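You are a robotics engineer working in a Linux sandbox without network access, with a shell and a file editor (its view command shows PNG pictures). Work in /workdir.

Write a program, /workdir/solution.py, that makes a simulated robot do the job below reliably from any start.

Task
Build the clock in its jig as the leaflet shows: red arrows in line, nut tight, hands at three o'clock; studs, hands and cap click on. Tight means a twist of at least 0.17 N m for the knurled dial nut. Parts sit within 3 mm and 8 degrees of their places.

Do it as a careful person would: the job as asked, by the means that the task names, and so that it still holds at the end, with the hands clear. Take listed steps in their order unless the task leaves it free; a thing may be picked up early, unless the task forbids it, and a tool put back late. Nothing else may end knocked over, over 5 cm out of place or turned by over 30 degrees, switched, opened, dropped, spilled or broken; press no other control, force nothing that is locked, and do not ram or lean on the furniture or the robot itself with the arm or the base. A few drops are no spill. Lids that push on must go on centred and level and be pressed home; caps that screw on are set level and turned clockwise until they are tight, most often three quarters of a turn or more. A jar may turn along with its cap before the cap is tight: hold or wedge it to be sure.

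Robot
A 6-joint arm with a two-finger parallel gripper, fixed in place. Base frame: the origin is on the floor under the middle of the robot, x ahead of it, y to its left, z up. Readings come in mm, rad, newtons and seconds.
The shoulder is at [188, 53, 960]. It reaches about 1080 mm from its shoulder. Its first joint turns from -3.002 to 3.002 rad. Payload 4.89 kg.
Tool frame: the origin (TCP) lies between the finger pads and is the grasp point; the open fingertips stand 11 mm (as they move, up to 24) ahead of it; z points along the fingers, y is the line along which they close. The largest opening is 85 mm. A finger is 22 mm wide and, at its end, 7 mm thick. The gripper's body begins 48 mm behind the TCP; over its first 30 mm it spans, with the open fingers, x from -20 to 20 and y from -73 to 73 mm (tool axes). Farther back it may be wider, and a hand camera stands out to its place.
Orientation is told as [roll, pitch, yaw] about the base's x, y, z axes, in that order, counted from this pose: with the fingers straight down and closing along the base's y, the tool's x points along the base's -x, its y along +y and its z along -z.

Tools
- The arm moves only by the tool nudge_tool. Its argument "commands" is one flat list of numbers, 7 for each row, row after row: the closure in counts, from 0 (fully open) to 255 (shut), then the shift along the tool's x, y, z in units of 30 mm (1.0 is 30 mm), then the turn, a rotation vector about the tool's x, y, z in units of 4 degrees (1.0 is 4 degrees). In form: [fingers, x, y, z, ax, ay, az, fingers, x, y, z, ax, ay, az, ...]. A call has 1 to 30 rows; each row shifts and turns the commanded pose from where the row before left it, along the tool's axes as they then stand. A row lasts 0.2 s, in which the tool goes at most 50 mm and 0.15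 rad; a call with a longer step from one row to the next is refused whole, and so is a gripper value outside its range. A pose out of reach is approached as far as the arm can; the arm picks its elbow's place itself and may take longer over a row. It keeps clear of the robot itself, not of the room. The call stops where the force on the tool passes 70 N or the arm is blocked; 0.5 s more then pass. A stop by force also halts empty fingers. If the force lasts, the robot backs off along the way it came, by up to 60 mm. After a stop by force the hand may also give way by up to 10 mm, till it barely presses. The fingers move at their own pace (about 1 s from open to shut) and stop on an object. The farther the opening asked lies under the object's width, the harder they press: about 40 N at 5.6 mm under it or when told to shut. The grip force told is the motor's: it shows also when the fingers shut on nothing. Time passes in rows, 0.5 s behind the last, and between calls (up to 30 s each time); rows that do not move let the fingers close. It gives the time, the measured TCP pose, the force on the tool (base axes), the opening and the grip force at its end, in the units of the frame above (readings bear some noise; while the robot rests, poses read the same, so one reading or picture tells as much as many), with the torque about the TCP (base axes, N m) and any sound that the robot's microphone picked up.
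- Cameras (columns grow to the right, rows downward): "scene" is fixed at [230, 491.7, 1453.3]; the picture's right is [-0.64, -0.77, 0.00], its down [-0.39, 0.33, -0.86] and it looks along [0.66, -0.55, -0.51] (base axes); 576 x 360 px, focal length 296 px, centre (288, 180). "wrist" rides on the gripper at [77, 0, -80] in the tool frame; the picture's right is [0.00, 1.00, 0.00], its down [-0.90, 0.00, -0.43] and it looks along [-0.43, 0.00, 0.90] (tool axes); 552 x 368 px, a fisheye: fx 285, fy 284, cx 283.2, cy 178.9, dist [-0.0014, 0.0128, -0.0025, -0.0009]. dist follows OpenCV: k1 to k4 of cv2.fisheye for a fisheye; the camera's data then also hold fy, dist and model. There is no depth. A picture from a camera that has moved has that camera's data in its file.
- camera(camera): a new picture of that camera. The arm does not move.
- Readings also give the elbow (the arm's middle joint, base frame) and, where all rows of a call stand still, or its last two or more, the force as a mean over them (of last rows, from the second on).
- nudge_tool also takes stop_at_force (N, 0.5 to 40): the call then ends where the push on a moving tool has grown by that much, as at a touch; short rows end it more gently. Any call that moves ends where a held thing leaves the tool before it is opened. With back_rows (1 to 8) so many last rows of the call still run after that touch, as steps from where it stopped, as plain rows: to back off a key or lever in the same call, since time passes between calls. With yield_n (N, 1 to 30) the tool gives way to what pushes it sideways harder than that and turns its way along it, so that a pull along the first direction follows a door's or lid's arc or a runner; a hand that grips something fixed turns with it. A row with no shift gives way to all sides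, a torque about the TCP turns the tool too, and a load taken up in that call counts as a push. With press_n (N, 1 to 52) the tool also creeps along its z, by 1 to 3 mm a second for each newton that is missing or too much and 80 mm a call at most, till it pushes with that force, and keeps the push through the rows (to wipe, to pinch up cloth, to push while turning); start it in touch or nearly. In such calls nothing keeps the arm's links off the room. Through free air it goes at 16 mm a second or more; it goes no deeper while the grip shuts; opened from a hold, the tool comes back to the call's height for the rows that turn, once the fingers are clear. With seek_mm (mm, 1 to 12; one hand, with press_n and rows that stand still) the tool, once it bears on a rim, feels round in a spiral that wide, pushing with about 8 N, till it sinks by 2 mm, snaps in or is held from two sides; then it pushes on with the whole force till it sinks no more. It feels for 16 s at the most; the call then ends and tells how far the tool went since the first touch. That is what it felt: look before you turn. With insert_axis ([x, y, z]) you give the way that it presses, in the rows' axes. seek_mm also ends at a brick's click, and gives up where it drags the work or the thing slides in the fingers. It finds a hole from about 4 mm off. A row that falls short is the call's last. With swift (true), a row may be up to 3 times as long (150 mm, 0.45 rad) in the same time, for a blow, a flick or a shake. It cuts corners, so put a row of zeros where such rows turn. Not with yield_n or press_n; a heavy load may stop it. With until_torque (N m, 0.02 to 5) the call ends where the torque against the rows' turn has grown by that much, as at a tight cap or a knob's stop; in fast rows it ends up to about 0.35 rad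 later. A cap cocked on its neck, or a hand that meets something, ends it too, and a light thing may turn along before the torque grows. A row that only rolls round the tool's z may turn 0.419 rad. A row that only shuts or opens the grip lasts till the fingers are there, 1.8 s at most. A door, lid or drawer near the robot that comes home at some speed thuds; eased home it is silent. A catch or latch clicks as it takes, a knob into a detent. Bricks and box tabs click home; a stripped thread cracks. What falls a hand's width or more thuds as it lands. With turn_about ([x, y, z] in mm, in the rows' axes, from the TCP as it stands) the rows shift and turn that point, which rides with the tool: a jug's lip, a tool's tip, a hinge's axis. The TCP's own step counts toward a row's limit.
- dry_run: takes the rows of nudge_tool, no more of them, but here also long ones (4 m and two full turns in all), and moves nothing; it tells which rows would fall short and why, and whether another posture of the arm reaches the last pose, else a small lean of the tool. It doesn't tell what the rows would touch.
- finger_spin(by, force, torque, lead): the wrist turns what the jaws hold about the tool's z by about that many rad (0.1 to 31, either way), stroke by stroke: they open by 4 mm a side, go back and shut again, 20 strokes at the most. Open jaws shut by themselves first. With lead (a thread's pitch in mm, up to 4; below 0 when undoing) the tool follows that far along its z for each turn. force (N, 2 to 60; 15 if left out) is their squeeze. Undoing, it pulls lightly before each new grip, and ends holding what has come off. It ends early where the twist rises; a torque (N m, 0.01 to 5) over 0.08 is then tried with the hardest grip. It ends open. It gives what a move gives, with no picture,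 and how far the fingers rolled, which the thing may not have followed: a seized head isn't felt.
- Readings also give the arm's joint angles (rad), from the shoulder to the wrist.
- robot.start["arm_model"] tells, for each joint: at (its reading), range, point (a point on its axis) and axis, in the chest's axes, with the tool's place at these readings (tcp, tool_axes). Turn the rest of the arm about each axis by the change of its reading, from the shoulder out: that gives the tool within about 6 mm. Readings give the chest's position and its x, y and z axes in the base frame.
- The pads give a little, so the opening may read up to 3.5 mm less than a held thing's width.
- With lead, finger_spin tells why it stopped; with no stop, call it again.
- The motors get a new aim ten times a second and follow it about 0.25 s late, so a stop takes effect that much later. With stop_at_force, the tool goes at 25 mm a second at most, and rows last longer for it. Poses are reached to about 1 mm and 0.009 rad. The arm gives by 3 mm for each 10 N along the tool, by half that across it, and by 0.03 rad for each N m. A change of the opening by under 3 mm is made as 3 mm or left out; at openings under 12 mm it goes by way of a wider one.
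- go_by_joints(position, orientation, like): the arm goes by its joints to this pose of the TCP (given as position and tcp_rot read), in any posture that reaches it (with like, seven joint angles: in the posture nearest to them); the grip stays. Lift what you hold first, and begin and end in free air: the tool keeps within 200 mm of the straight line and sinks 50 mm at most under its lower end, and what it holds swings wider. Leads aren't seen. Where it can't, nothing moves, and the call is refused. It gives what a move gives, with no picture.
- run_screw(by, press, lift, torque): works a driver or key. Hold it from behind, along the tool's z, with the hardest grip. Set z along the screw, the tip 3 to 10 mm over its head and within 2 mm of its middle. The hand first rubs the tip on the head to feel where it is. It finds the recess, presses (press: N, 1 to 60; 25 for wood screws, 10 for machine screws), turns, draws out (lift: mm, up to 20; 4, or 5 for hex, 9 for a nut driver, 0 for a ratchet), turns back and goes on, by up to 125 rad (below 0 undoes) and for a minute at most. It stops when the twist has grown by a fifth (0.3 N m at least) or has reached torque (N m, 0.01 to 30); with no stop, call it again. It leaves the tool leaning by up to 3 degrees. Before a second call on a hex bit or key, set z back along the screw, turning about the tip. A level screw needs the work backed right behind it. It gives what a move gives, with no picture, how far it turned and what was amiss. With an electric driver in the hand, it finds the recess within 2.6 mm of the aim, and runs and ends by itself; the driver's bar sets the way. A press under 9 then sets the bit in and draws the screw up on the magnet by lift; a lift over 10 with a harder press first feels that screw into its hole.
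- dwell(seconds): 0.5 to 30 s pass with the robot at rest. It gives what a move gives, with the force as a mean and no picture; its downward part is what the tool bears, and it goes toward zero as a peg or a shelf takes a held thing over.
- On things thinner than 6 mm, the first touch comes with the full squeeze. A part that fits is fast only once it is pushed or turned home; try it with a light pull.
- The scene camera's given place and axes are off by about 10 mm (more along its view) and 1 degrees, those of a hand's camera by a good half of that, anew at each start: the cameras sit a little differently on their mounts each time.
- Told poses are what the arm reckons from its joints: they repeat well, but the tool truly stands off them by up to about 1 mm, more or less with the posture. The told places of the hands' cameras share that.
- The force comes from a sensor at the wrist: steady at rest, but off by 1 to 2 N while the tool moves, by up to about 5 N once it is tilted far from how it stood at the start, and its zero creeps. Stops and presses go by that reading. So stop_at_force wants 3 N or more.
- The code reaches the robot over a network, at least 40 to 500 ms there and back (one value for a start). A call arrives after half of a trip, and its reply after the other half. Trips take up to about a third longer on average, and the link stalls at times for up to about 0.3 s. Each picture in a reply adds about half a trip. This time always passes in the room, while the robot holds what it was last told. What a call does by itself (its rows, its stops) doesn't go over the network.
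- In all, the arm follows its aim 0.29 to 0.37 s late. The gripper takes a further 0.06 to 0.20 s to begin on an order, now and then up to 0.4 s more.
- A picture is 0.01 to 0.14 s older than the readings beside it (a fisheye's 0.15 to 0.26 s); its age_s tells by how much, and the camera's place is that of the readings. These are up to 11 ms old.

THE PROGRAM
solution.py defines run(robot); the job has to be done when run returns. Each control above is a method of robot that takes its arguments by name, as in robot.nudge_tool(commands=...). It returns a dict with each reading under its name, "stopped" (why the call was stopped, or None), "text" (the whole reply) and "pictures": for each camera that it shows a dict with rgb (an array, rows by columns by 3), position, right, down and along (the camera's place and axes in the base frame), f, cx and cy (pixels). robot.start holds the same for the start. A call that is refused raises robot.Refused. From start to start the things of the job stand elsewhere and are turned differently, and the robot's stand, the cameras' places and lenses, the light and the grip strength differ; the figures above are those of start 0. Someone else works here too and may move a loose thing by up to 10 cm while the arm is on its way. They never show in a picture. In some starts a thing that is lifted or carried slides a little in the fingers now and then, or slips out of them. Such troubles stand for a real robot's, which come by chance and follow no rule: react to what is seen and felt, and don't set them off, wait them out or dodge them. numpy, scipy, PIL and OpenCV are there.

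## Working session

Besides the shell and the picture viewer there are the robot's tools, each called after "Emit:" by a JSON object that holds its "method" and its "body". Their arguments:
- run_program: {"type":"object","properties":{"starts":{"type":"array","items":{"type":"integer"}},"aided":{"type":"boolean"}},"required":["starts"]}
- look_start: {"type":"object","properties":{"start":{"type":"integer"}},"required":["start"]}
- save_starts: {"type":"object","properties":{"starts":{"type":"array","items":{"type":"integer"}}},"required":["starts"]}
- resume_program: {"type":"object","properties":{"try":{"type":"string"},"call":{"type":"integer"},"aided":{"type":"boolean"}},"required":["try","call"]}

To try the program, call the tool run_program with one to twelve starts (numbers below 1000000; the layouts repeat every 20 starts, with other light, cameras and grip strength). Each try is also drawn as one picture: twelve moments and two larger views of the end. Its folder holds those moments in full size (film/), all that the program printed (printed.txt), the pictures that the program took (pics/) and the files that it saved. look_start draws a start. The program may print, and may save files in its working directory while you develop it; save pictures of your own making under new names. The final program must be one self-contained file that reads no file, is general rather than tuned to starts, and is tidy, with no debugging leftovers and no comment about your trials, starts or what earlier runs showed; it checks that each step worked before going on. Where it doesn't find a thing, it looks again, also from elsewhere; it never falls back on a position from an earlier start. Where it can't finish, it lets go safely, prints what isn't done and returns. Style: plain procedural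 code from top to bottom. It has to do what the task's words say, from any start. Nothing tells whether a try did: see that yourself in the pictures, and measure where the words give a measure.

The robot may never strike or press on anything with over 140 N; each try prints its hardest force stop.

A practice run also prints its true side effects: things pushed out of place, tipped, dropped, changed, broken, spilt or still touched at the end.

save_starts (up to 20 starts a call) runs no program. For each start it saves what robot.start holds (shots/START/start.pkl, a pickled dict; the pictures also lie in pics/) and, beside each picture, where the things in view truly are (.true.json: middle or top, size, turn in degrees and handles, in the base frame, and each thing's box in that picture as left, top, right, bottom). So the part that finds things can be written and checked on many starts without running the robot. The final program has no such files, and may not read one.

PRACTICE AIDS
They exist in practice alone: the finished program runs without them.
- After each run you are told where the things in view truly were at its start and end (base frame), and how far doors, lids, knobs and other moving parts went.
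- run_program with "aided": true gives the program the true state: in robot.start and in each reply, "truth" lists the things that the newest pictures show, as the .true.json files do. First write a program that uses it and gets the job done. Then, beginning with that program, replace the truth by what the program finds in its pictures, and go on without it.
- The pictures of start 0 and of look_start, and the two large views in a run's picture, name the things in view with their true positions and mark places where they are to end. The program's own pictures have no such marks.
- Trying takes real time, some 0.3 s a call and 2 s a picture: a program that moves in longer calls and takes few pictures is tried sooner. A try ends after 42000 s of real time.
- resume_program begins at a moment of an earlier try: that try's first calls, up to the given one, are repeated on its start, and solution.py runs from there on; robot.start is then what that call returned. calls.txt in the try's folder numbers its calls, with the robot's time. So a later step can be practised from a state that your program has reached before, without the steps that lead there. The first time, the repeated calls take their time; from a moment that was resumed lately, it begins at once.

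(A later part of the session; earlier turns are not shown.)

```bash
cd /workdir && cat src/e_motion.py src/f_looking.py
```

```text
# ---------------------------------------------------------------- moving the arm


class Setback(Exception):
    """A step did not go as it should."""


class DeadEnd(Setback):
    """Trying again would not help."""


def note(reply):
    arm["reply"] = reply
    arm["tool"] = hand_pose(reply["position"], *np.degrees(reply["tcp_rot"][::-1]))
    arm["wrist"] = 1 if reply["joint angles"][5] > 0 else -1
    arm["snapped"] |= "snap" in str(reply.get("heard"))
    return reply


def opening():
    return arm["reply"]["grip_width"]


def counts_for(width):
    return float(np.clip((85.2 - width) / 0.3341, 0, 255))


def raised(T, by):
    return shifted(T, by * UP)


def between(A, B, share):
    """A pose on the straight way from A to B. Wide turns go the way round that the last joint allows."""
    turn = wrist_roll(B) - wrist_roll(A)
    if angle_between(A, B) < 25 and abs(turn) < 180:
        return stepped(A, np.r_[B[:3, 3] - A[:3, 3], turn_between(A, B)] * share)
    mixed = A + (B - A) * share
    return rolled_pose(mixed[:3, 3], unit(mixed[:3, 2]), wrist_roll(A) + turn * share)


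def line_to(start, goal, step=35.0, turn=7.0):
    count = int(max(1, np.ceil(gap(start, goal) / step), np.ceil(angle_between(start, goal) / turn)))
    while True:
        poses = [between(start, goal, i / count) for i in range(count + 1)]
        if max(angle_between(A, B) for A, B in zip(poses, poses[1:])) < 1.15 * turn or count > 150:
            return poses[1:]
        count += 1 + count // 4


def rows_for(poses, counts):
    rows, last = [], arm["aim"]
    for T, closure in zip(poses, counts):
        step = inverse(last) @ T
        rows += [closure, *(step[:3, 3] / 30), *(Rotation.from_matrix(step[:3, :3]).as_rotvec(degrees=True) / 4)]
        last = T
    return [float(x) for x in rows]


def follow(robot, poses, counts=None, **options):
    """Send the tool through the poses, a row each. True if it got to the last one unhindered."""
    counts = np.broadcast_to(arm["counts"] if counts is None else counts, len(poses))
    for first in range(0, len(poses), 30):
        part = slice(first, first + 30)
        reply = note(robot.nudge_tool(commands=rows_for(poses[part], counts[part]), **options))
        arm["aim"], arm["counts"] = poses[part][-1], counts[part][-1]
        hindered = reply["stopped"] or gap(arm["aim"], arm["tool"]) > 10 or angle_between(arm["aim"], arm["tool"]) > 4
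        if hindered or "press_n" in options:
            arm["aim"] = arm["tool"]
            return not hindered
    return True


def go(robot, goal, step=35.0, turn=7.0, **options):
    return follow(robot, line_to(arm["aim"], goal, step, turn), **options)


def set_fingers(robot, width):
    if abs(counts_for(width) - arm["counts"]) > 1:
        follow(robot, [arm["aim"]] * 2, counts_for(width))


def rest(robot):
    return note(robot.dwell(seconds=0.5))


def route(start, goal):
    """Poses that lead from start to goal clear of everything: straight, or up, across and down."""
    width, load = opening(), arm["load"]
    wanted = min(10.0, room_along([start, goal], width, load) - 0.5)
    ways = [[goal]]
    lower, higher = sorted([start[2, 3], goal[2, 3]])
    for height in sorted({max(lower, h) for h in (higher, higher + 25, higher + 60, 920.0, 1000.0, 1100.0)}):
        over_start, over_goal = (raised(T, max(0.0, height - T[2, 3])) for T in (start, goal))
        middle = (start[:3, 3] + goal[:3, 3]) / 2
        bearing = heading(middle - SHOULDER)
        ahead = -UP if arm["wrist"] > 0 else unit(toward(bearing) - UP / 2)
        upright = rolled_pose(SHOULDER * [1, 1, 0] + (540 + 100 * ahead[0]) * toward(bearing) + max(height, 880) * UP, ahead,
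                              (wrist_roll(start) + wrist_roll(goal)) / 2)
        ways += [[over_start, over_goal, goal], [over_start, upright, over_goal, goal], [upright, goal]]
    for way in ways:
        poses = []
        for corner in way:
            last = poses[-1] if poses else start
            if gap(last, corner) + angle_between(last, corner) > 0.01:
                poses += line_to(last, corner) + [corner] * 2
        steps = list(zip([start] + poses, poses))
        passed = poses + [between(A, B, 0.5) for A, B in steps] + [goal]
        midway = [T for T in passed if min(gap(T, start), gap(T, goal)) > 45]
        if (all(angle_between(A, B) < 8.4 for A, B in steps) and room_along(passed, width, load) >= max(wanted, -20)
                and (wanted >= 10 or not midway or room_along(midway, width, load) >= 10)):
            return poses or [goal]
    return None


def travel(robot, goal):
    poses = route(arm["aim"], goal)
    if poses is None or not follow(robot, poses):
        shunned.append(goal)
        raise Setback(f"the arm was stopped on its way ({arm['reply']['stopped']})" if poses else "there is no clear way")


def fold_wrist(robot, side):
    """Bring the wrist to its usual side (1) or fold it over (-1), high up, by way of the fingers pointing left."""
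    if arm["wrist"] == side:
        return
    centre = SHOULDER + [420, 0, 140]
    swing = -np.degrees(np.arcsin(SIDE_OFFSET / 420))
    ahead = unit(toward(swing + 90 - 25 * side) - 0.05 * UP)
    gate = rolled_pose(centre + HAND_LENGTH * ahead, ahead, 0)
    travel(robot, gate)
    beyond = turned_about(centre, UP, 50 * side) @ gate
    like = np.array(rest(robot)["joint angles"]) * [1, 1, 1, 1, 1, -1, 1]
    note(robot.go_by_joints(position=beyond[:3, 3].tolist(), orientation=told_angles(beyond), like=like.tolist()))
    arm["aim"] = arm["tool"]
    if arm["wrist"] != side:
        raise Setback("the wrist did not fold")


def look(robot):
    """A wrist picture of the arm at rest in free air, or barely touching."""
    rest(robot)
    view = new_view(robot.camera(camera="wrist")["pictures"]["wrist"], arm["tool"], opening())
    # The camera's place is told more finely than the tool's, so the tool's is worked out from it.
    arm["offsets"].append(inverse(view["tool"]) @ view["told"])
    offset = pose(np.mean(arm["offsets"], axis=0)[:3, 3])
    offset[:3, :3] = Rotation.from_matrix(np.array(arm["offsets"])[:, :3, :3]).mean().as_matrix()
    arm["tool"] = view["tool"] = view["told"] @ inverse(offset)
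    if gap(arm["aim"], arm["tool"]) > 1.5 or angle_between(arm["aim"], arm["tool"]) > 0.7:
        arm["aim"] = arm["tool"]
    return view
# ---------------------------------------------------------------- looking for things

# How far a pose may be off, in mm and degrees: of a thing that lies flat, and of one that may lean on another.
LYING = np.array([3, 3, 0.4, 0.2, 0.2, 10])
LEANING = np.array([3, 3, 3, 10, 10, 10])


def viewpoint(point, distance, yaw, pitch, roll=0.0):
    """The tool pose from which the camera sees a point in the free middle of its picture."""
    T = hand_pose((0, 0, 0), yaw, pitch, roll)
    T[:3, 3] = point - carry(T, np.array([77, 0, -80]) + distance * unit(np.array([-0.36, 0, 0.93])))
    return T


def look_at(robot, point, distance, turn, pitch, roll=0.0, but=()):
    """A picture of a point, from as near to the wished pose as is free. turn counts from straight outward."""
    outward = heading(point - SHOULDER)
    options = product((0, 25, 50, 90, 140), (0, -20, 20, -40, 40, -70, 70), (0, 12, -12, 25, 38, 50))
    for farther, turned, lean in sorted(options, key=lambda o: 0.6 * o[0] + 0.5 * abs(o[1]) + abs(o[2])):
        T = viewpoint(point, distance + farther, outward + turn + turned, pitch, roll)
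        T = turned_about(point, toward(outward - 90), lean) @ T
        if T[2, 2] > -0.6 or room_along([T], opening(), arm["load"]) < 11:
            continue
        if hidden(solids_but("unknown", *but), point[None] + 12 * UP, carry(T, (77, 0, -80)))[0]:
            continue
        poses = route(arm["aim"], T)
        if poses and follow(robot, poses):
            return [look(robot)]
    return []


def close_views(robot, name, T, turns=(-110, 0, 110)):
    """Pictures of a thing from near by."""
    form = FORMS[name]
    point, distance = carry(T, form["middle"]), max(145.0, 110 + form["size"])
    turns = sorted(turns, reverse=bool(wrist_roll(arm["aim"]) < 0))
    return [view for turn in turns for view in look_at(robot, point, distance, turn, -4, but=[name, *built])]


def calibrate(views, jig):
    """Find how the camera sits on its mount, together with the jig's pose."""
    spread = np.r_[8, 8, 12, np.radians([1.5, 1.5, 1.5]), 20, 20, 0.3, np.radians([0.1, 0.1, 3])]
    x = np.r_[mount, np.zeros(6)]
    for reach, share in ((16, 0.3), (12, 0.5), (12, 1), (8, 1), (5, 1), (3, 1), (2, 1), (2, 1)):
        chosen = views[:max(3, int(share * len(views)))]
        form = JIG if reach < 6 else dict(JIG, solids=JIG["solids"][:2])
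        traces = [t for t in (trace_edges(v, form, stepped(jig, x[6:]), reach) for v in chosen) if t]
        weight = np.concatenate([t["weight"] * t["trust"] for t in traces]) / 4
        x = solve_robustly(lambda x: edge_misses(traces, stepped(jig, x[6:]), x[:6]), x, weight, 0 * x, spread, 0.5 * reach)
        mount[:] = x[:6]
    for view in views:
        view.pop("free", None)
    return stepped(jig, x[6:]), support(traces)


def remember_bench(jig, leaflet):
    remember("jig", JIG, jig)
    remember("room", ROOM, jig)
    remember("leaflet", LEAFLET, leaflet)


def expect_unknown(height):
    """Keep the hand this high over the table while things on it are still unseen."""
    remember("unknown", shape([box(-260, 400, -700, 700, -8, height - 8)]), pose_of("jig"))


def find_bench(robot):
    """Find the jig and the leaflet, and set the camera right by the jig. Returns the pictures taken."""
    views = []
    for x, z in ((500, 1050), (430, 1120), (540, 1100)):
        for y in sorted((200, -120, -440), reverse=bool(arm["tool"][1, 3] > -120)):
            go(robot, hand_pose((x, y, z)))
            views.append(look(robot))
        learn_cast(views)
        world.clear()
        mount[:] = 0
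        jig = search(views, JIG, [(pose(8 * UP), 8, range(-12, 13, 4))], (380, 1060, -560, 300), 2.5, 1, blur=2)[0][0]
        x, y = jig[:2, 3]
        area = (x + 110, x + 380, y - 480, y + 480)
        leaflet = search(views, LEAFLET_FOOT, [(UPRIGHT, 0, range(-16, 17, 2))], area, 2.5, 1, blur=2)[0][0]
        leaflet = fit(views, LEAFLET, leaflet, [15, 30, 5, 0.5, 0.5, 3], (14, 8, 4))[0]
        remember_bench(jig, shifted(leaflet, (-25, 0, 0)))
        expect_unknown(70)
        near = [view for way in ((320, 0, 20), (280, -60, 5), (260, -120, 10), (200, -90, 0, 20), (210, 0, -15),
                                 (190, 0, 30), (200, 60, 0, -20), (250, 110, 10))
                for view in look_at(robot, carry(jig, (15, 0, 0)), *way)]
        jig, quality = calibrate(near + views, jig)
        if quality > 0.55:
            remember_bench(jig, fit(views + near, LEAFLET, leaflet, [15, 30, 1, 0.5, 0.5, 3], (10, 5, 3))[0])
            return near + views
    raise Setback("the jig is not to be seen")


def tour(robot, attempt):
    """Pictures of the table; later attempts go farther afield and look from other sides."""
    aside, turn = ((0, 0), (60, 45), (-40, -45))[attempt % 3]
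    rows = [(-120, (-520, -340, -160, 40, 260)), (130, (260, 0, -180, -350, -520))]
    if attempt:
        rows = [(-120, range(-540, 541, 180)), (110, range(540, -541, -180)), (320, range(-540, 541, 180))]
    return [view for x, ys in rows for y in ys
            for view in look_at(robot, carry(pose_of("jig"), (x + aside / 2, y + aside, -8)), 270, turn, 12, but=FORMS)]


def blockers_of(name):
    return solids_but("room", "unknown", "jig", "board", name)


def arrow_share(views, form, T, blockers=()):
    """How much of the arrow on the movement or the dial shows red."""
    return paint_share(views, shape([dict(form["solids"][1], paint=True)]), T, blockers)


def likeness(views, name, T, spread, reaches=(5, 3, 2, 2), expected=False):
    """The pose refined, and how well edges and paint bear it out, from 0 to 1.

    Glare may hide the paint, so it counts less where the thing is expected, and on the nut, which nothing resembles.
    """
    blockers = blockers_of(name) + [s for plate in {"jig", "board"} & set(world) - {name} for s in world[plate]["solids"]]
    T, edges, seen = fit(views, FORMS[name], T, spread, reaches, blockers)
    paint = paint_share(views, FORMS[name], T, blockers)
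    if name == "movement" and tilt_of(T) < 45:
        paint = arrow_share(views, MOVEMENT, T, blockers)
    return T, edges * min(1.0, seen / 0.5) * min(1.0, paint / 0.45 + 0.5 * (expected or name == "nut"))


def turned_over(nut):
    return nut @ pose((0, 0, 9)) @ UPSIDE_DOWN


def way_to_lie(name, T):
    """For a search: the thing on the ground this way up, the height at which it shows best, and the yaws worth trying."""
    form = FORMS[name]
    T = raised(grounded(form, T), 28 * (name == "dial"))
    height = dict(dial=34, board=8, movement=18, hanger=10).get(name, 15 if "hand" in name else 8)
    if name in handled and name != "dial":
        height = 3 * round(0.7 * carry(T, form["solids"][0]["corners"])[:, 2].max() / 3)
    return T, height, [0] if form["turned"] and abs(T[2, 2]) > 0.99 else range(0, 360, form["turn"])


def ways_to_lie(name):
    return [way_to_lie(name, T) for T in FORMS[name]["rests"][:None if name in handled else 1]]


def ways_to_lean(name):
    """Every way up, in steps of 20 degrees; for a thing that has not been handled, those near its usual rest."""
    form = FORMS[name]
    sides = {tilt: 1 if form["turned"] else int(17 * np.sin(np.radians(tilt)) + 1) for tilt in range(0, 181, 20)}
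    poses = [pose(pitch=tilt) @ pose(yaw=360 * side / count) for tilt, count in sides.items() for side in range(count)]
    return [(*way_to_lie(name, T)[:2], range(0, 360, 30 if form["turned"] else 12)) for T in poses
            if name in handled or T[2, :3] @ form["rests"][0][2, :3] > 0.9]


def can_lie(name, T):
    """False for a pose in the table, or in another thing."""
    form = FORMS[name]
    body = form["solids"][0]
    balls = [[*carry(T, form["core"]), min(body["high"] - body["low"]) / 2]]
    if form["size"] < 80:
        balls += [[*corner, 0.0] for corner in carry(T, form["corners"])]
    return clearance(np.array(balls), but=("unknown", "dial rest", name), enough=0) > -2.5


def best_match(views, name, guesses, spread, reaches):
    """The guess that the pictures bear out best, refined, and its likeness."""
    form = FORMS[name]
    turns = range(0, 360, 30 if form["turned"] else 90 if name == "movement" else 180 if form["size"] < 80 else 360)
    guesses += [turned_about(carry(T, form["middle"]), UP, turn) @ T for T in guesses[:3] for turn in turns[1:]]
    found = [likeness(views, name, guess, spread, reaches) for guess in guesses]
    found = [likeness(views, name, T, spread) for T, _ in sorted(found, key=lambda pair: -pair[1])[:6]]
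    return max([(T, quality * can_lie(name, T)) for T, quality in found], key=lambda pair: pair[1])


def recognise(views, name, T):
    """Try the ways in which the thing may lie at about this pose, and take the best. Lying flat is the likelier way."""
    form = FORMS[name]
    if name == "dial":
        red = [arrow_share(views, DIAL, T @ pose(yaw=yaw)) for yaw in range(0, 360, 3)]
        T = T @ pose(yaw=3 * np.argmax(np.convolve(red[-1:] + red + red[:1], [1, 1, 1], "valid")))
    if form["size"] > 80 or not views:
        return best_match(views, name, [T], LYING, (7, 4))
    x, y, _ = carry(T, form["middle"])
    area, blockers = (x - 72, x + 72, y - 72, y + 72), blockers_of(name)
    found = search(views, form, ways_to_lie(name), area, 1.0, 2, 0.7, blockers, [0])
    best, quality = best_match(views, name, [guess for guess, _ in found] + [T], LYING, (7, 4))
    if quality < 0.62 or name == "hanger" or "hand" in name:
        found = search(views, form, ways_to_lean(name), area, 1.5, 1, 1.3, blockers, range(0, 22, 3)) if quality < 0.62 else []
        leaning, other = best_match(views, name, [guess for guess, _ in found[:20]] + [best], LEANING, (9, 6, 4))
        if other > quality + 0.06 * (name in handled or form["turned"]):
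            best, quality = leaning, other
    if form["turned"] and abs(best[2, 2]) < 0.8:
        best = best @ pose(yaw=heading(-best[2, :2]))
    # The nut looks alike either way up, so it is taken to lie the way nearest to that in which it was left.
    if name == "nut" and best[:3, 2] @ lost.get(name, UPRIGHT)[:3, 2] < 0:
        best = turned_over(best)
    return best, quality


def nearest_views(views, point, count=4):
    showing = [view for view in views if in_sight(view, point[None], 6)[0]]
    return sorted(showing, key=lambda view: np.linalg.norm(eye_of(view) - point))[:count]


def candidates(views, name, barren, far):
    """Poses at which the pictures seem to show the thing, best first, but for places that were looked at in vain."""
    form = FORMS[name]
    x, y = pose_of("jig")[:2, 3]
    big = form["size"] > 80
    area = (x - 218, x + 340, y - 630, y + 330)
    if big or far:
        area = (x - (330 if big else 228), x + 460, y - 700, y + 660)
    cell, count, blur = (2.5, 2, 2) if big else (1.25, 6, 0.7)
    found = search(views, form, ways_to_lie(name), area, cell, len(barren) + count, blur, blockers_of(name))
    found = [(T, score) for T, score in found if score > 0.01]
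    merit = [score * (0.2 + likeness(nearest_views(views, carry(T, form["middle"])), name, T, LEANING, (5, 3))[1])
             / (1 + gap(T, lost.get(name, T)) / 200) for T, score in found]
    chosen, known = [], [thing["pose"] for thing in world.values() if thing["form"] is form]
    for T in (found[i][0] for i in np.argsort(merit)[::-1]):
        if all(np.linalg.norm(carry(T - other, form["middle"])) > 10 for other in barren + known + chosen):
            chosen.append(T)
    return chosen


def identify(robot, name, T, enough=0.5):
    """Look closely at a place, and remember the thing if it is there. Returns the likeness."""
    T, quality = recognise(close_views(robot, name, T), name, T)
    if quality > enough:
        remember(name, FORMS[name], T)
        if name == "dial" and T[2, 3] > TABLE + 26 and gap(T, pose_of("jig")) > 100:
            remember("dial rest", DIAL_REST, T)
    return quality


def seen_in_place(views, name):
    """False if the pictures show the place where a thing was, without the thing."""
    corners = carry(pose_of(name), FORMS[name]["corners"]) + 3 * UP
    showing = [view for view in nearest_views(views, middle_of(name))
               if (in_sight(view, corners) & ~hidden(blockers_of(name), corners, eye_of(view))).mean() > 0.6]
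    return not showing or likeness(showing, name, pose_of(name), LYING / 2, (3, 2), True)[1] > 0.28


def loose_things():
    return [name for name in FORMS if name not in built]


def take_stock(robot, wanted, views):
    """Make sure of where the loose things are; wanted ones that these pictures don't show are sought all over the table."""
    loose = loose_things()
    barren = {name: [] for name in loose}
    for attempt in range(4):
        for name in loose:
            if name in world and not seen_in_place(views, name):
                forget(name)
                identify(robot, name, lost[name])
        for name in loose:
            missing = [other for other in loose if other not in world and FORMS[other] is FORMS[name]]
            if name in missing[:1]:
                expect_unknown(30 if "movement" in world and "dial" in world else 60)
                enough = 0.41 if attempt else 0.47
                for T in candidates(views, name, barren[name][-6:], attempt > 1 or name in handled)[:len(missing) + 1 + bool(attempt)]:
                    if missing and identify(robot, missing[0], T, enough) < 0.33:
                        barren[name].append(T)
                    missing = [other for other in missing if other not in world]
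        if all(name in world for name in wanted) or attempt == 3:
            break
        views = tour(robot, attempt)
    world.pop("unknown", None)
```

```bash
cd /workdir && cat src/g_grasps.py
```

```text
# ---------------------------------------------------------------- choosing grasps
# A grasp holds the tool's pose in the part's frame, the part's pose in the tool's frame once the pads have
# centred it, its width, the opening on the way in, and a cost that is weighed against millimetres of room.

AMPLE_ROOM = 4.0
LEANS = (0, -15, 15, -30, 30, -45, 45)
WIDE_LEANS = (*LEANS, 55, 63)


def pinch(point, width, spin, lean, aside=0.0):
    """A tool pose whose pads close on the upright through a point, with their lowest corner at its height."""
    T = hand_pose((0, 0, 0), spin, lean)
    side = 1 if lean <= 0 else -1
    corner = point - side * toward(spin) * (11 * (1 - abs(lean) / 45) + aside)
    return shifted(T, corner - carry(T, (11 * side, 0, fingertip(width))))


def grasp_variants(tool, width, cost, exact=True):
    """The grasp with a wide opening, and with narrow ones for cramped places."""
    return [dict(tool=tool @ pose((0, off, 0)), grip=inverse(tool), width=width, open=width + margin, cost=cost + extra,
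                 exact=exact)
            for margin, off, extra in ((10, 0, 0), (6, 0, 0.3), (7, 2, 0.6), (7, -2, 0.6))]


def exact_grasps(name):
    """Grasps in which a part's pose is sure enough to fit it."""
    if name == "movement":
        ways = [(pinch((0, 0, floor), 55.2, spin, lean), 55.2, abs(lean) / 20)
                for spin, lean, floor in product((0, 90, 180, 270), LEANS, (7.5, 2))]
    elif name == "hanger":
        # Held far from its hole, it swings in the fingers as soon as it bears on the shaft.
        ways = [(pinch((x, 0, floor), 24, spin, lean), 24, abs(lean) / 60 + x / 10 + (floor + 5.5) / 3)
                for spin, lean, x, floor in product((0, 180), (*LEANS, -22, 22), (0, 5, 12, 20, 26), (-5.5, -3))]
    elif "stud" in name:
        ways = [(pinch((6.3 - 22 * np.sin(np.radians(slope)), 0, -0.3), 13.8, 180, 90 - slope, 11 * (1 - slope / 45)),
                 13.8, (slope - 8) / 6) for slope in (8, 11, 14, 18)]
    elif "hand" in name:
        ways = [(pinch((0, 0, 1.3), 13.2, spin + skew, lean), 13.2, abs(lean) / 20 + abs(skew) / 12)
                for spin, skew, lean in product((0, 180), (0, -10, 10), LEANS)]
    else:
        width = 23.7 if name == "nut" else 12.9
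        ways = [(pinch((0, 0, 1.3), width, spin, lean, aside), width, abs(lean) / 15 + abs(aside) / 8)
                for spin, lean, aside in product(range(0, 360, 20), LEANS, (0, -6, 6)) if lean == 0 or aside == 0]
    return [grasp for way in ways for grasp in grasp_variants(*way)]


def skewed_hanger_grasps():
    """Grasps of the hanger as it lies, with a wide opening: the pads turn it straight as they close."""
    T = pose_of("hanger")
    upright, upturned = [(17, 0, -6.5), (23, 0, -6.5), (30, 0, -13), (38, 0, -6.5)], [(24, 0, 0.5), (30, 0, 0.5)]
    points = carry(T, upright if T[2, 2] > 0 else upturned)
    grasps = []
    for spin, lean, point in product((0, 180), WIDE_LEANS, points):
        tool = pinch(point, 24, heading(T[:3, 0]) + spin, lean)
        grasps += [dict(tool=inverse(T) @ turned_about(point, UP, skew) @ tool, grip=inverse(tool) @ T, width=24,
                        open=34 + 1.1 * abs(skew), cost=1 + abs(lean) / 40 + abs(skew) / 20, exact=False)
                   for skew in (0, -15, 15, -30, 30, -40, 40)]
    return grasps


def rough_grasps(name):
    """Grasps of a part's main body as it lies, from any side: good enough to put it somewhere else."""
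    T, form = pose_of(name), FORMS[name]
    if name == "hanger" and abs(T[2, 1]) < 0.7:
        return skewed_hanger_grasps()
    corners = carry(T, form["corners"] if form["turned"] else form["solids"][0]["corners"])
    centre = carry(T, form["core"])
    if form["turned"]:
        lying = abs(T[2, 2]) < 0.7
        spins = [(heading(T[:3, 2]) + skew, lying * (0.8 * bool(skew % 90) + 0.3 * bool(skew % 180)))
                 for skew in range(0, 360, 15)]
    else:
        spins = [(heading(T[:3, k]) + turn, 1.5 * (k != 1)) for k in range(3) if abs(T[2, k]) < 0.6 for turn in (90, 270)]
    grasps = []
    for (spin, extra), lean, aside, floor in product(spins, WIDE_LEANS, (0, -6, 6), (1, 4, 12) if name == "movement" else (1, 4)):
        across = toward(spin + 90)
        span = (corners - centre) @ across
        point = centre + across * (span.max() + span.min()) / 2
        point[2] = corners[:, 2].min() + floor
        if lean == 0 or (aside == 0 and (floor == 1 or not form["turned"])):
            cost = 0.3 + extra + abs(lean) / 30 + abs(aside) / 12 + floor / 5
            grasps += grasp_variants(inverse(T) @ pinch(point, np.ptp(span), spin, lean, aside), np.ptp(span), cost, False)
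    return grasps


def awkwardness(tool):
    """A cost for rolling or bending the wrist far, and for coming in as in a try that failed."""
    failures = sum(np.linalg.norm((T - tool)[:2, 3]) < 20 and angle_between(T, tool) < 12 for T in shunned)
    cramped = max(0.0, 14 - wrist_room(tool, arm_posture(tool[:3, 3], tool[:3, 2])))
    return abs(wrist_roll(tool)) / 400 + cramped / 5 + 1.5 * failures


def room_to_pick(name, T, grasp):
    tool = T @ grasp["tool"]
    room = room_along([raised(tool, z) for z in (1, 8, 20, 45)], grasp["open"], enough=AMPLE_ROOM, above=3)
    if room > -5:
        room = min(room, room_along([raised(tool, 1)], grasp["width"], but=[name], enough=AMPLE_ROOM, above=3))
    return room


def room_to_place(name, tool, width):
    poses = [raised(tool, z) for z in (1, 12, 35, 70)]
    return room_along(poses, width + 6, but=[name], enough=AMPLE_ROOM, above=3)


def best_goal(name, grip, width, goals):
    """The pose among the goals to which a part in this grip is best brought, with the room there and the merit."""
    best = (None, -1000.0, -1000.0)
    options = [(cost + awkwardness(goal @ inverse(grip)), goal) for goal, cost in goals]
    for cost, goal in sorted(options, key=lambda option: option[0]):
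        if AMPLE_ROOM - cost < best[2]:
            break
        room = room_to_place(name, goal @ inverse(grip), width)
        if room - cost > best[2]:
            best = (goal, room, room - cost)
    return best


def best_grasp(name, grasps, goals_of):
    """The grasp that leaves the most room both where the part lies and at one of its goals, and that room."""
    T = pose_of(name)
    best, best_room, best_merit = None, -1000.0, -1000.0
    options = [(grasp["cost"] + awkwardness(T @ grasp["tool"]), grasp) for grasp in grasps]
    for cost, grasp in sorted(options, key=lambda option: option[0]):
        if AMPLE_ROOM - cost < best_merit:
            break
        room = room_to_pick(name, T, grasp)
        if room - cost > best_merit and room > -1:
            room = min(room, best_goal(name, grasp["grip"], grasp["width"], goals_of(grasp))[1])
            if room - cost > best_merit and room > -2:
                best, best_room, best_merit = grasp, room, room - cost
    return best, best_room


def free_spots(name, near):
    """Three places on the table, with their costs, where a part can lie with room all round and in easy reach."""
    jig = pose_of("jig")
    spots, chosen = [], []
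    for x, y in product(range(-150, 140, 20), range(-540, 480, 20)):
        spot = carry(jig, (x, y, TABLE - PLATE))
        distance = np.linalg.norm((spot - SHOULDER)[:2])
        if np.hypot(x, y) > 160 and 400 < distance < 800:
            ring = np.array([[*spot[:2], TABLE + z, 0.0] for z in (4, 30)])
            room = clearance(ring, ("room", "unknown", name), 120) - FORMS[name]["size"]
            cost = max(0, 45 - room) / 5 + max(0, 90 - room) / 60 + max(0, distance - 700) / 100 + 1.5 * (y > -100)
            spots.append((cost + np.linalg.norm(spot - near) / 400, spot))
    for cost, spot in sorted(spots, key=lambda option: option[0]):
        if len(chosen) < 3 and all(np.linalg.norm(spot - other) > 70 for _, other in chosen):
            chosen.append((cost, spot))
    return [(cost - chosen[0][0], spot) for cost, spot in chosen]


def way_to_lay(name, grip, width):
    """The pose, as near to its usual rest as the hand allows, in which a part in this grip is let go on the table.

    Returns it with a cost for the angle by which the part still has to topple and the height by which it has to fall.
    """
    form = FORMS[name]
    wanted = -grip[:3, :3] @ form["rests"][0][2, :3]
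    if form["turned"] and abs(form["rests"][0][2, 2]) < 0.5:
        wanted = unit(UP + [0.01, 0, 0] - grip[:3, 2] * grip[2, 2])
    pads = np.array(list(product((-11, 11), (-width / 2 - 11, width / 2 + 11), [fingertip(width)])))
    balls = np.vstack([[ball for ball in hand_balls(round(width + 6)) if ball[2] < -10], [0, 0, -HAND_LENGTH, 95]])
    axis = unit(cross(wanted, UP + [0.01, 0, 0]))
    for angle in range(0, 180, 3):
        down = Rotation.from_rotvec(np.radians(angle) * axis).apply(wanted)
        part_depth, pad_depth = (carry(grip, form["corners"]) @ down).max(), (pads @ down).max()
        if (balls[:, :3] @ down + balls[:, 3]).max() + 2 < max(part_depth, pad_depth):
            break
    lying = pose()
    lying[:3, :3] = Rotation.align_vectors([-UP], [down @ grip[:3, :3]])[0].as_matrix()
    fall = max(0.0, pad_depth - part_depth)
    return raised(grounded(form, lying), fall), angle / 8 + fall / 4


def parking_goals(name, grip, width, spots):
    """Poses on the free spots for a part in this grip, with their costs. A stud is best taken with its head to the robot."""
    lying = way_to_lay(name, grip, width)[0]
    goals = [(pose(spot, yaw) @ lying, cost) for cost, spot in spots for yaw in range(0, 360, 30)]
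    return [(T, cost + ("stud" in name) * max(0.0, 4 * T[:3, 2] @ toward(heading(T[:3, 3] - SHOULDER) - 15))) for T, cost in goals]


# The dial is pinched at its rim with the fingers one over the other. They come in sloping, so that
# the hand clears the table, and raise the rim until the dial lies along them.
DIAL_SLOPE, DIAL_TILT, DIAL_DROP, DIAL_GAP = 25.0, 7.5, 13.5, 24.0


def tipped(T, bearing, point, angle):
    """The motion that raises the side of the dial at this bearing, about a point given from that side."""
    side = T @ pose(yaw=bearing)
    return turned_about(carry(side, point), -side[:3, 1], angle)


def rim_tool(bearing, flip):
    """The tool's pose in the dial's frame."""
    return pose(yaw=bearing) @ pose((83, 0, 3), pitch=-90) @ pose(yaw=90 * flip)


def dial_pick_pose(dial, bearing, flip, raised_by):
    level = tipped(dial, bearing, (72, 0, 3), DIAL_SLOPE - raised_by) @ dial @ rim_tool(bearing, flip)
    return tipped(dial, bearing, (-48, 0, 0), raised_by) @ level


def dial_over_seat(seat, bearing):
    return raised(tipped(seat, bearing, (0, 0, 0), DIAL_TILT) @ seat, DIAL_DROP)


def dial_release_poses(tool, seat, bearing):
    """The hand lets the rim down on the posts as it slopes again, and then draws back."""
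    start, side = carry(tool, (0, 0, 16)), seat @ pose(yaw=bearing)
    way = carry(side, (77, 0, 3)) - start
    poses = [shifted(turned_about(start, -side[:3, 1], (DIAL_SLOPE - DIAL_TILT) * share) @ tool, way * share)
             for share in np.linspace(0.1, 1, 10)]
    return poses + [poses[-1] @ pose((0, 0, -back)) for back in (8, 16, 24, 32, 40)]


def best_rim_grasp(dial, seat, but=()):
    """The wrist's side, the bearing and the camera's side that leave most room on the rest and on the jig, and that room."""
    options, now = [], arm["wrist"]
    for arm["wrist"], bearing, flip in product((1, -1), range(0, 360, 5), (1, -1)):
        holding = dial_over_seat(seat, bearing) @ rim_tool(bearing, flip)
        room = room_along([holding, raised(holding, 30), raised(holding, 70)], 8, but=["dial", *but], above=3)
        if room > -5:
            picking = [dial_pick_pose(dial, bearing, flip, angle) for angle in (0, 12, DIAL_SLOPE)]
            start = picking[0] @ pose((0, 0, -40))
            leaving = dial_release_poses(holding, seat, bearing)
            poses = picking + [start, raised(start, 50), raised(picking[-1], 60), raised(leaving[-1], 60)] + leaving[2::3]
            wide = room_along(poses, DIAL_GAP, but=["dial", *but], above=3)
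            cost = max(awkwardness(T) + 2 * (T[:3, 2] @ arm_posture(T[:3, 3], T[:3, 2])["left"]) ** 4
                       for T in (holding, start, picking[-1]))
            merit = min(room, wide) + wide / 10 - cost + 0.3 * arm["wrist"]
            options.append((merit, arm["wrist"], bearing, flip, min(room, wide)))
    arm["wrist"] = now
    return max(options, default=(0, 1, 0, 1, -1000.0))[1:]


def seats(name):
    """The poses in which a part belongs in the clock, with their costs."""
    jig = pose_of("jig")
    twelve = heading(jig[:3, 0])
    if name == "movement":
        return [(pose(jig[:3, 3], twelve), 0)]
    if "stud" in name:
        holes = [carry(pose_of("dial"), hole + 6 * UP) for hole in STUD_HOLES]
        taken = [middle_of(other) for other in BRASS_STUDS if other in world and other != name]
        free = [hole for hole in holes[1:] if all(np.linalg.norm(hole - stud) > 8 for stud in taken)]
        return [(pose(holes[0] if name == "white stud" else free[0], yaw), 0) for yaw in range(0, 360, 10)]
    # Tightening the nut drags the dial a little clockwise.
    twelve += 1.5 * (name == "dial")
    height = {"hanger": 18, "dial": 20, "nut": 26, "hour hand": 38, "minute hand": 45, "cap": 52}[name]
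    floor = pose_of("dial")[2, 3] - 20 if "dial" in built else jig[2, 3]
    place = [*carry(pose_of("movement"), height * UP)[:2], floor + height]
    if "hand" in name:
        twelve = heading(pose_of("dial")[:3, 0])
    yaws = range(0, 360, 20) if FORMS[name]["turned"] else [twelve - 90 * (name == "hour hand")]
    return [(pose(place, yaw), 0) for yaw in yaws]


def releases(name):
    """The poses in which a part is let go: over its seat by as much as the fingers or its own fit keep it from it."""
    height = {"movement": 2.5, "hanger": 6.0, "nut": NUT_ON_THREAD}.get(name, 1.0)
    return [(raised(T, height), cost) for T, cost in seats(name)]
```

```bash
cd /workdir && cat src/h_handling.py
```

```text
# ---------------------------------------------------------------- taking, carrying and setting down


def correct(robot, goal):
    """Move by what is missing to the goal; the arm takes its aim in whole millimetres. False if nothing is."""
    missing = np.round(0.8 * (goal[:3, 3] - arm["tool"][:3, 3]))
    if not missing.any() and angle_between(arm["tool"], goal) < 0.6:
        return False
    go(robot, stepped(arm["aim"], np.r_[missing, turn_between(arm["tool"], goal)]), step=10, turn=4)
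    return True


def descend(robot, goal, step=2):
    """Go straight down to the goal's height, or until something is touched twice. Returns the height that is left."""
    for tries in range(6):
        before = arm["tool"][2, 3]
        arrived = go(robot, raised(arm["aim"], goal[2, 3] - before), step=step, stop_at_force=5)
        left = arm["tool"][2, 3] - goal[2, 3]
        if arrived or left < 2 or (tries and before - arm["tool"][2, 3] < 1):
            break
        step = 1
    return left


def rise(robot, by):
    if not go(robot, raised(arm["aim"], by), step=9):
        raise Setback(f"the arm was stopped as it rose ({arm['reply']['stopped']})")


def push_down(robot, force, rows=6, **options):
    """Press straight down with a force, and then ease off."""
    down = (-arm["aim"][2, :3]).tolist()
    follow(robot, [arm["aim"]] * rows, press_n=force, insert_axis=down, **options)
    if still_held():
        follow(robot, [arm["aim"]] * 6, press_n=3, insert_axis=down)


def sight_again(robot, name, spread):
    """Make sure that a part is still in its place, and take its pose from here."""
    T, quality = likeness([look(robot)], name, pose_of(name), spread, expected=True)
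    if quality < 0.2 or gap(T, pose_of(name)) > 3:
        forget(name)
        raise Setback(f"the {name} is no longer where it was")
    remember(name, FORMS[name], T)


def hold(name, grip, looks=()):
    """Note how a part sits in the fingers, and the pictures that show it so."""
    arm.update(held=name, grip=grip, load=filling(FORMS[name], grip), looks=list(looks))
    if not looks:
        arm["first_grip"] = grip


def empty_hand():
    lost[arm["held"]] = arm["tool"] @ arm["grip"]
    arm.update(held=None, grip=None, load=(), width=-1.0)


def shut_on(robot, name, grip, width):
    set_fingers(robot, 0)
    forget(name)
    if not width - 4.5 < opening() < width + 4:
        missed = opening()
        shunned.append(arm["tool"])
        set_fingers(robot, max(missed, width) + 8)
        raise Setback(f"the fingers closed to {missed} mm on the {name}")
    hold(name, grip)
    handled.add(name)
    arm.update(width=opening(), snapped=False)


def let_go(robot):
    set_fingers(robot, arm["width"] + 7)
    empty_hand()


def still_held():
    return opening() > arm["width"] / 2


def ends_seen(view, form, T):
    """How well a picture bears out those edges of a held part that move when it slides."""
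    trace = trace_edges(view, form, T, 2)
    return support([dict(trace, weight=trace["weight"] * trace["across"][:, 1] ** 2)]) if trace else 0.0


def dial_in_hand(view):
    """The held dial shows edge-on, as a strip. The strip's two ends tell where its middle is."""
    eye, middle = eye_of(view), carry(arm["grip"], DIAL["middle"])
    angles = np.radians(np.arange(-66, 16, 0.1))
    lines = np.array([np.c_[eye[0] + 160 * np.sin(angles), y + 0 * angles, eye[2] + 160 * np.cos(angles)] for y in (-1, 0, 1)])
    colours = sample(view["smooth"], project(view, lines)).mean(axis=0)
    step = np.linalg.norm(np.roll(colours, 2, 0) - np.roll(colours, -2, 0), axis=1) / (np.linalg.norm(colours, axis=1) + 30)
    edge = step / (step + 0.1)
    shifts = np.array(list(product(np.arange(-4, 4.1, 0.2), [0], np.arange(-4, 14.1, 0.2))))
    x, _, z = (middle + shifts - eye).T
    merit = -0.02 * shifts[:, 0] ** 2 - 0.01 * abs(shifts[:, 2])
    for side in (1, -1):
        within = np.max([np.roll(edge, side * k) for k in range(7, 40)], axis=0)
        merit += np.interp(np.arctan2(x, z) + side * np.arcsin(85 / np.hypot(x, z)), angles, edge - 0.7 * within)
    if arm["looks"] and merit.max() < merit[np.linalg.norm(shifts, axis=1) < 0.9].max() + 0.2:
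        return arm["grip"]
    return shifted(arm["grip"], shifts[merit.argmax()])


def check_grip(view):
    """See how the part sits in the fingers.

    The camera rides with the part and tells little along its line of sight. So the part is taken to sit
    about as it was grasped, unless a slide or swing under its weight fits the picture clearly better.
    """
    name, first = arm["held"], arm["first_grip"]
    if not still_held():
        raise Setback(f"the {name} has slipped out")
    form = FORMS[name]
    view = dict(view, told=inverse(view["tool"]) @ view["told"], tool=np.eye(4), down=unit(-view["tool"][2, :3] * [1, 0, 1]))
    looks = arm["looks"] + [view]
    if name == "dial":
        return hold(name, dial_in_hand(view), looks)
    turns = [0.1] * 3 if form["turned"] else [0.5, 1, 1]
    best = fit(looks, form, first, [0.8, 0.4, 0.15, *turns], (4, 3, 2, 2))[0]
    best_merit = ends_seen(view, form, best) - 0.02 * gap(best, first) ** 2
    tips = (0, 0, fingertip(arm["width"]) - 4)
    swings = [0] if form["turned"] else [0, -8, 8, -16, 16, -25, 25]
    downs = [view["down"]] + [other["down"] for other in looks[-2:-1] if other["down"] @ view["down"] < 0.9]
    for down, slide, swing in product(downs, range(0, 13, 2), swings):
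        guess = shifted(turned_about(tips, (0, 1, 0), swing) @ arm["grip"], slide * down)
        free = [0.15, 0.4, 1.5, turns[0], 3 if swing else 0.1, turns[2]]
        T = fit([view], form, guess, free, (3, 2, 2), axes=np.c_[cross((0, 1, 0), down), (0, 1, 0), down])[0]
        merit = ends_seen(view, form, T) - 0.12 - 0.004 * slide - 0.06 * bool(swing)
        if merit > best_merit and ((T - first)[:3, 3] @ down > 2.2 or angle_between(T, first) > 4):
            best, best_merit, looks = T, merit, []
    hold(name, best, looks)


def pick(robot, name, grasp):
    set_fingers(robot, grasp["open"])
    travel(robot, raised(pose_of(name) @ grasp["tool"], 35))
    sight_again(robot, name, [1.5, 1.5, 0.3, 0.3, 0.3, 2])
    tool = pose_of(name) @ grasp["tool"]
    correct(robot, raised(tool, 35))
    if descend(robot, tool) > 3:
        forget(name)
        shunned.append(tool)
        raise Setback(f"the fingers met something over the {name}")
    off = (inverse(arm["tool"]) @ tool)[:3, 3] * [1, 0, 1]
    shut_on(robot, name, pose(off) @ grasp["grip"], grasp["width"])
    rise(robot, 45)
    if grasp["exact"]:
        check_grip(look(robot))


def put_down(robot):
    """Lay the held part on a free spot."""
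    name = arm["held"]
    goals = parking_goals(name, arm["grip"], arm["width"], free_spots(name, arm["tool"][:3, 3]))
    goal, room, _ = best_goal(name, arm["grip"], arm["width"], goals)
    if room < -20:
        raise Setback(f"there is no place for the {name}")
    tool = goal @ inverse(arm["grip"])
    travel(robot, raised(tool, 25))
    descend(robot, raised(tool, -2))
    let_go(robot)
    rise(robot, 40)


def lay_dial(robot, seat, bearing):
    poses = dial_release_poses(arm["aim"], seat, bearing)
    set_fingers(robot, 14)
    empty_hand()
    lost["dial"] = seat
    follow(robot, poses, [counts_for(min(DIAL_GAP, 14 + i)) for i in range(len(poses))])
    rise(robot, 60)


def put_dial_back(robot):
    """Lay the held dial where it was taken: on the bare table it could not be picked up again."""
    bearing = heading(inverse(arm["grip"])[:3, 3])
    tool = dial_over_seat(lost["dial"], bearing) @ inverse(arm["grip"])
    travel(robot, raised(tool, 40))
    descend(robot, tool)
    lay_dial(robot, lost["dial"], bearing)


def track(views, names, spread, blockers):
    """Shift these things, as one, to where the pictures show them."""
    frame = pose_of(names[0])
    whole = shape([part for name in names for part in placed(world[name]["form"], inverse(frame) @ pose_of(name))], 1.2, 0.4)
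    T, quality, _ = fit(views, whole, frame, spread, (5, 3, 2, 2), [*blockers, *solids_but("room", *names)])
    if quality > 0.3:
        for name in names:
            remember(name, world[name]["form"], T @ inverse(frame) @ pose_of(name))
    return quality


def track_clock(views, blockers=()):
    """Follow the clock as the pictures show it from here.

    It has some play in its jig, but until the dial is on, a single picture may show too little of it to tell.
    """
    if "dial" not in built:
        track(views, ["jig", *built], [1, 1, 0.2, 0.02, 0.02, 0.02], blockers)
    if "dial" in built or (built and len(views) > 1):
        track(views, built, [1.5, 1.5, 0.4, 0.05, 0.05, 2], blockers)


def hover(robot, goal_of, height):
    """Hold the part exactly this high over the pose that goal_of() gives. Returns the tool's pose down there."""
    travel(robot, raised(goal_of() @ inverse(arm["grip"]), height + 20))
    for turn in range(4):
        view = look(robot)
        check_grip(view)
        track_clock([view], placed(FORMS[arm["held"]], view["tool"] @ arm["grip"]))
        home = goal_of() @ inverse(arm["grip"])
        if turn == 3 or not correct(robot, raised(home, height)):
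            return home


def lower_into_place(robot, home, slack):
    """Lower the held part until it is within slack of home, feeling for the hole where it bears on a rim."""
    for _ in range(3):
        if descend(robot, home, 1) <= slack or arm["snapped"] or not still_held():
            break
        push_down(robot, 8, rows=2, seek_mm=2)
        if arm["tool"][2, 3] - home[2, 3] <= slack or np.linalg.norm((arm["tool"] - home)[:2, 3]) > 3.5:
            break
    return still_held() and (arm["snapped"] or arm["tool"][2, 3] - home[2, 3] <= slack)


def feel_for_hole(robot, home, slack):
    """Lower a held stud. Where its peg bears on the dial, lift it and try a little aside: dragging it would twist it."""
    along, across = unit(home[:3, 2] * [1, 1, 0]), unit(home[:3, 1] * [1, 1, 0])
    for a, b in ((0, 0), (1, 0), (-1, 0), (0, 1), (0, -1), (2, 0), (-2, 0), (1, 1), (-1, -1), (1, -1), (-1, 1)):
        if a or b:
            rise(robot, 3)
            place = home[:3, 3] + 1.1 * (a * along + b * across)
            go(robot, shifted(arm["aim"], np.round(place - arm["tool"][:3, 3]) * [1, 1, 0]))
        if descend(robot, home, 1) <= slack or arm["snapped"] or not still_held():
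            return still_held()
    return False


def recover(robot):
    """After a setback: back off upward, put down what is still held, and unfold the wrist."""
    rest(robot)
    arm["aim"] = arm["tool"]
    if arm["held"] and not still_held():
        empty_hand()
    go(robot, raised(arm["aim"], np.clip(900 - arm["aim"][2, 3], 5, 50)), step=5, stop_at_force=15)
    if arm["held"] == "dial":
        put_dial_back(robot)
    elif arm["held"]:
        put_down(robot)
    fold_wrist(robot, 1)
```

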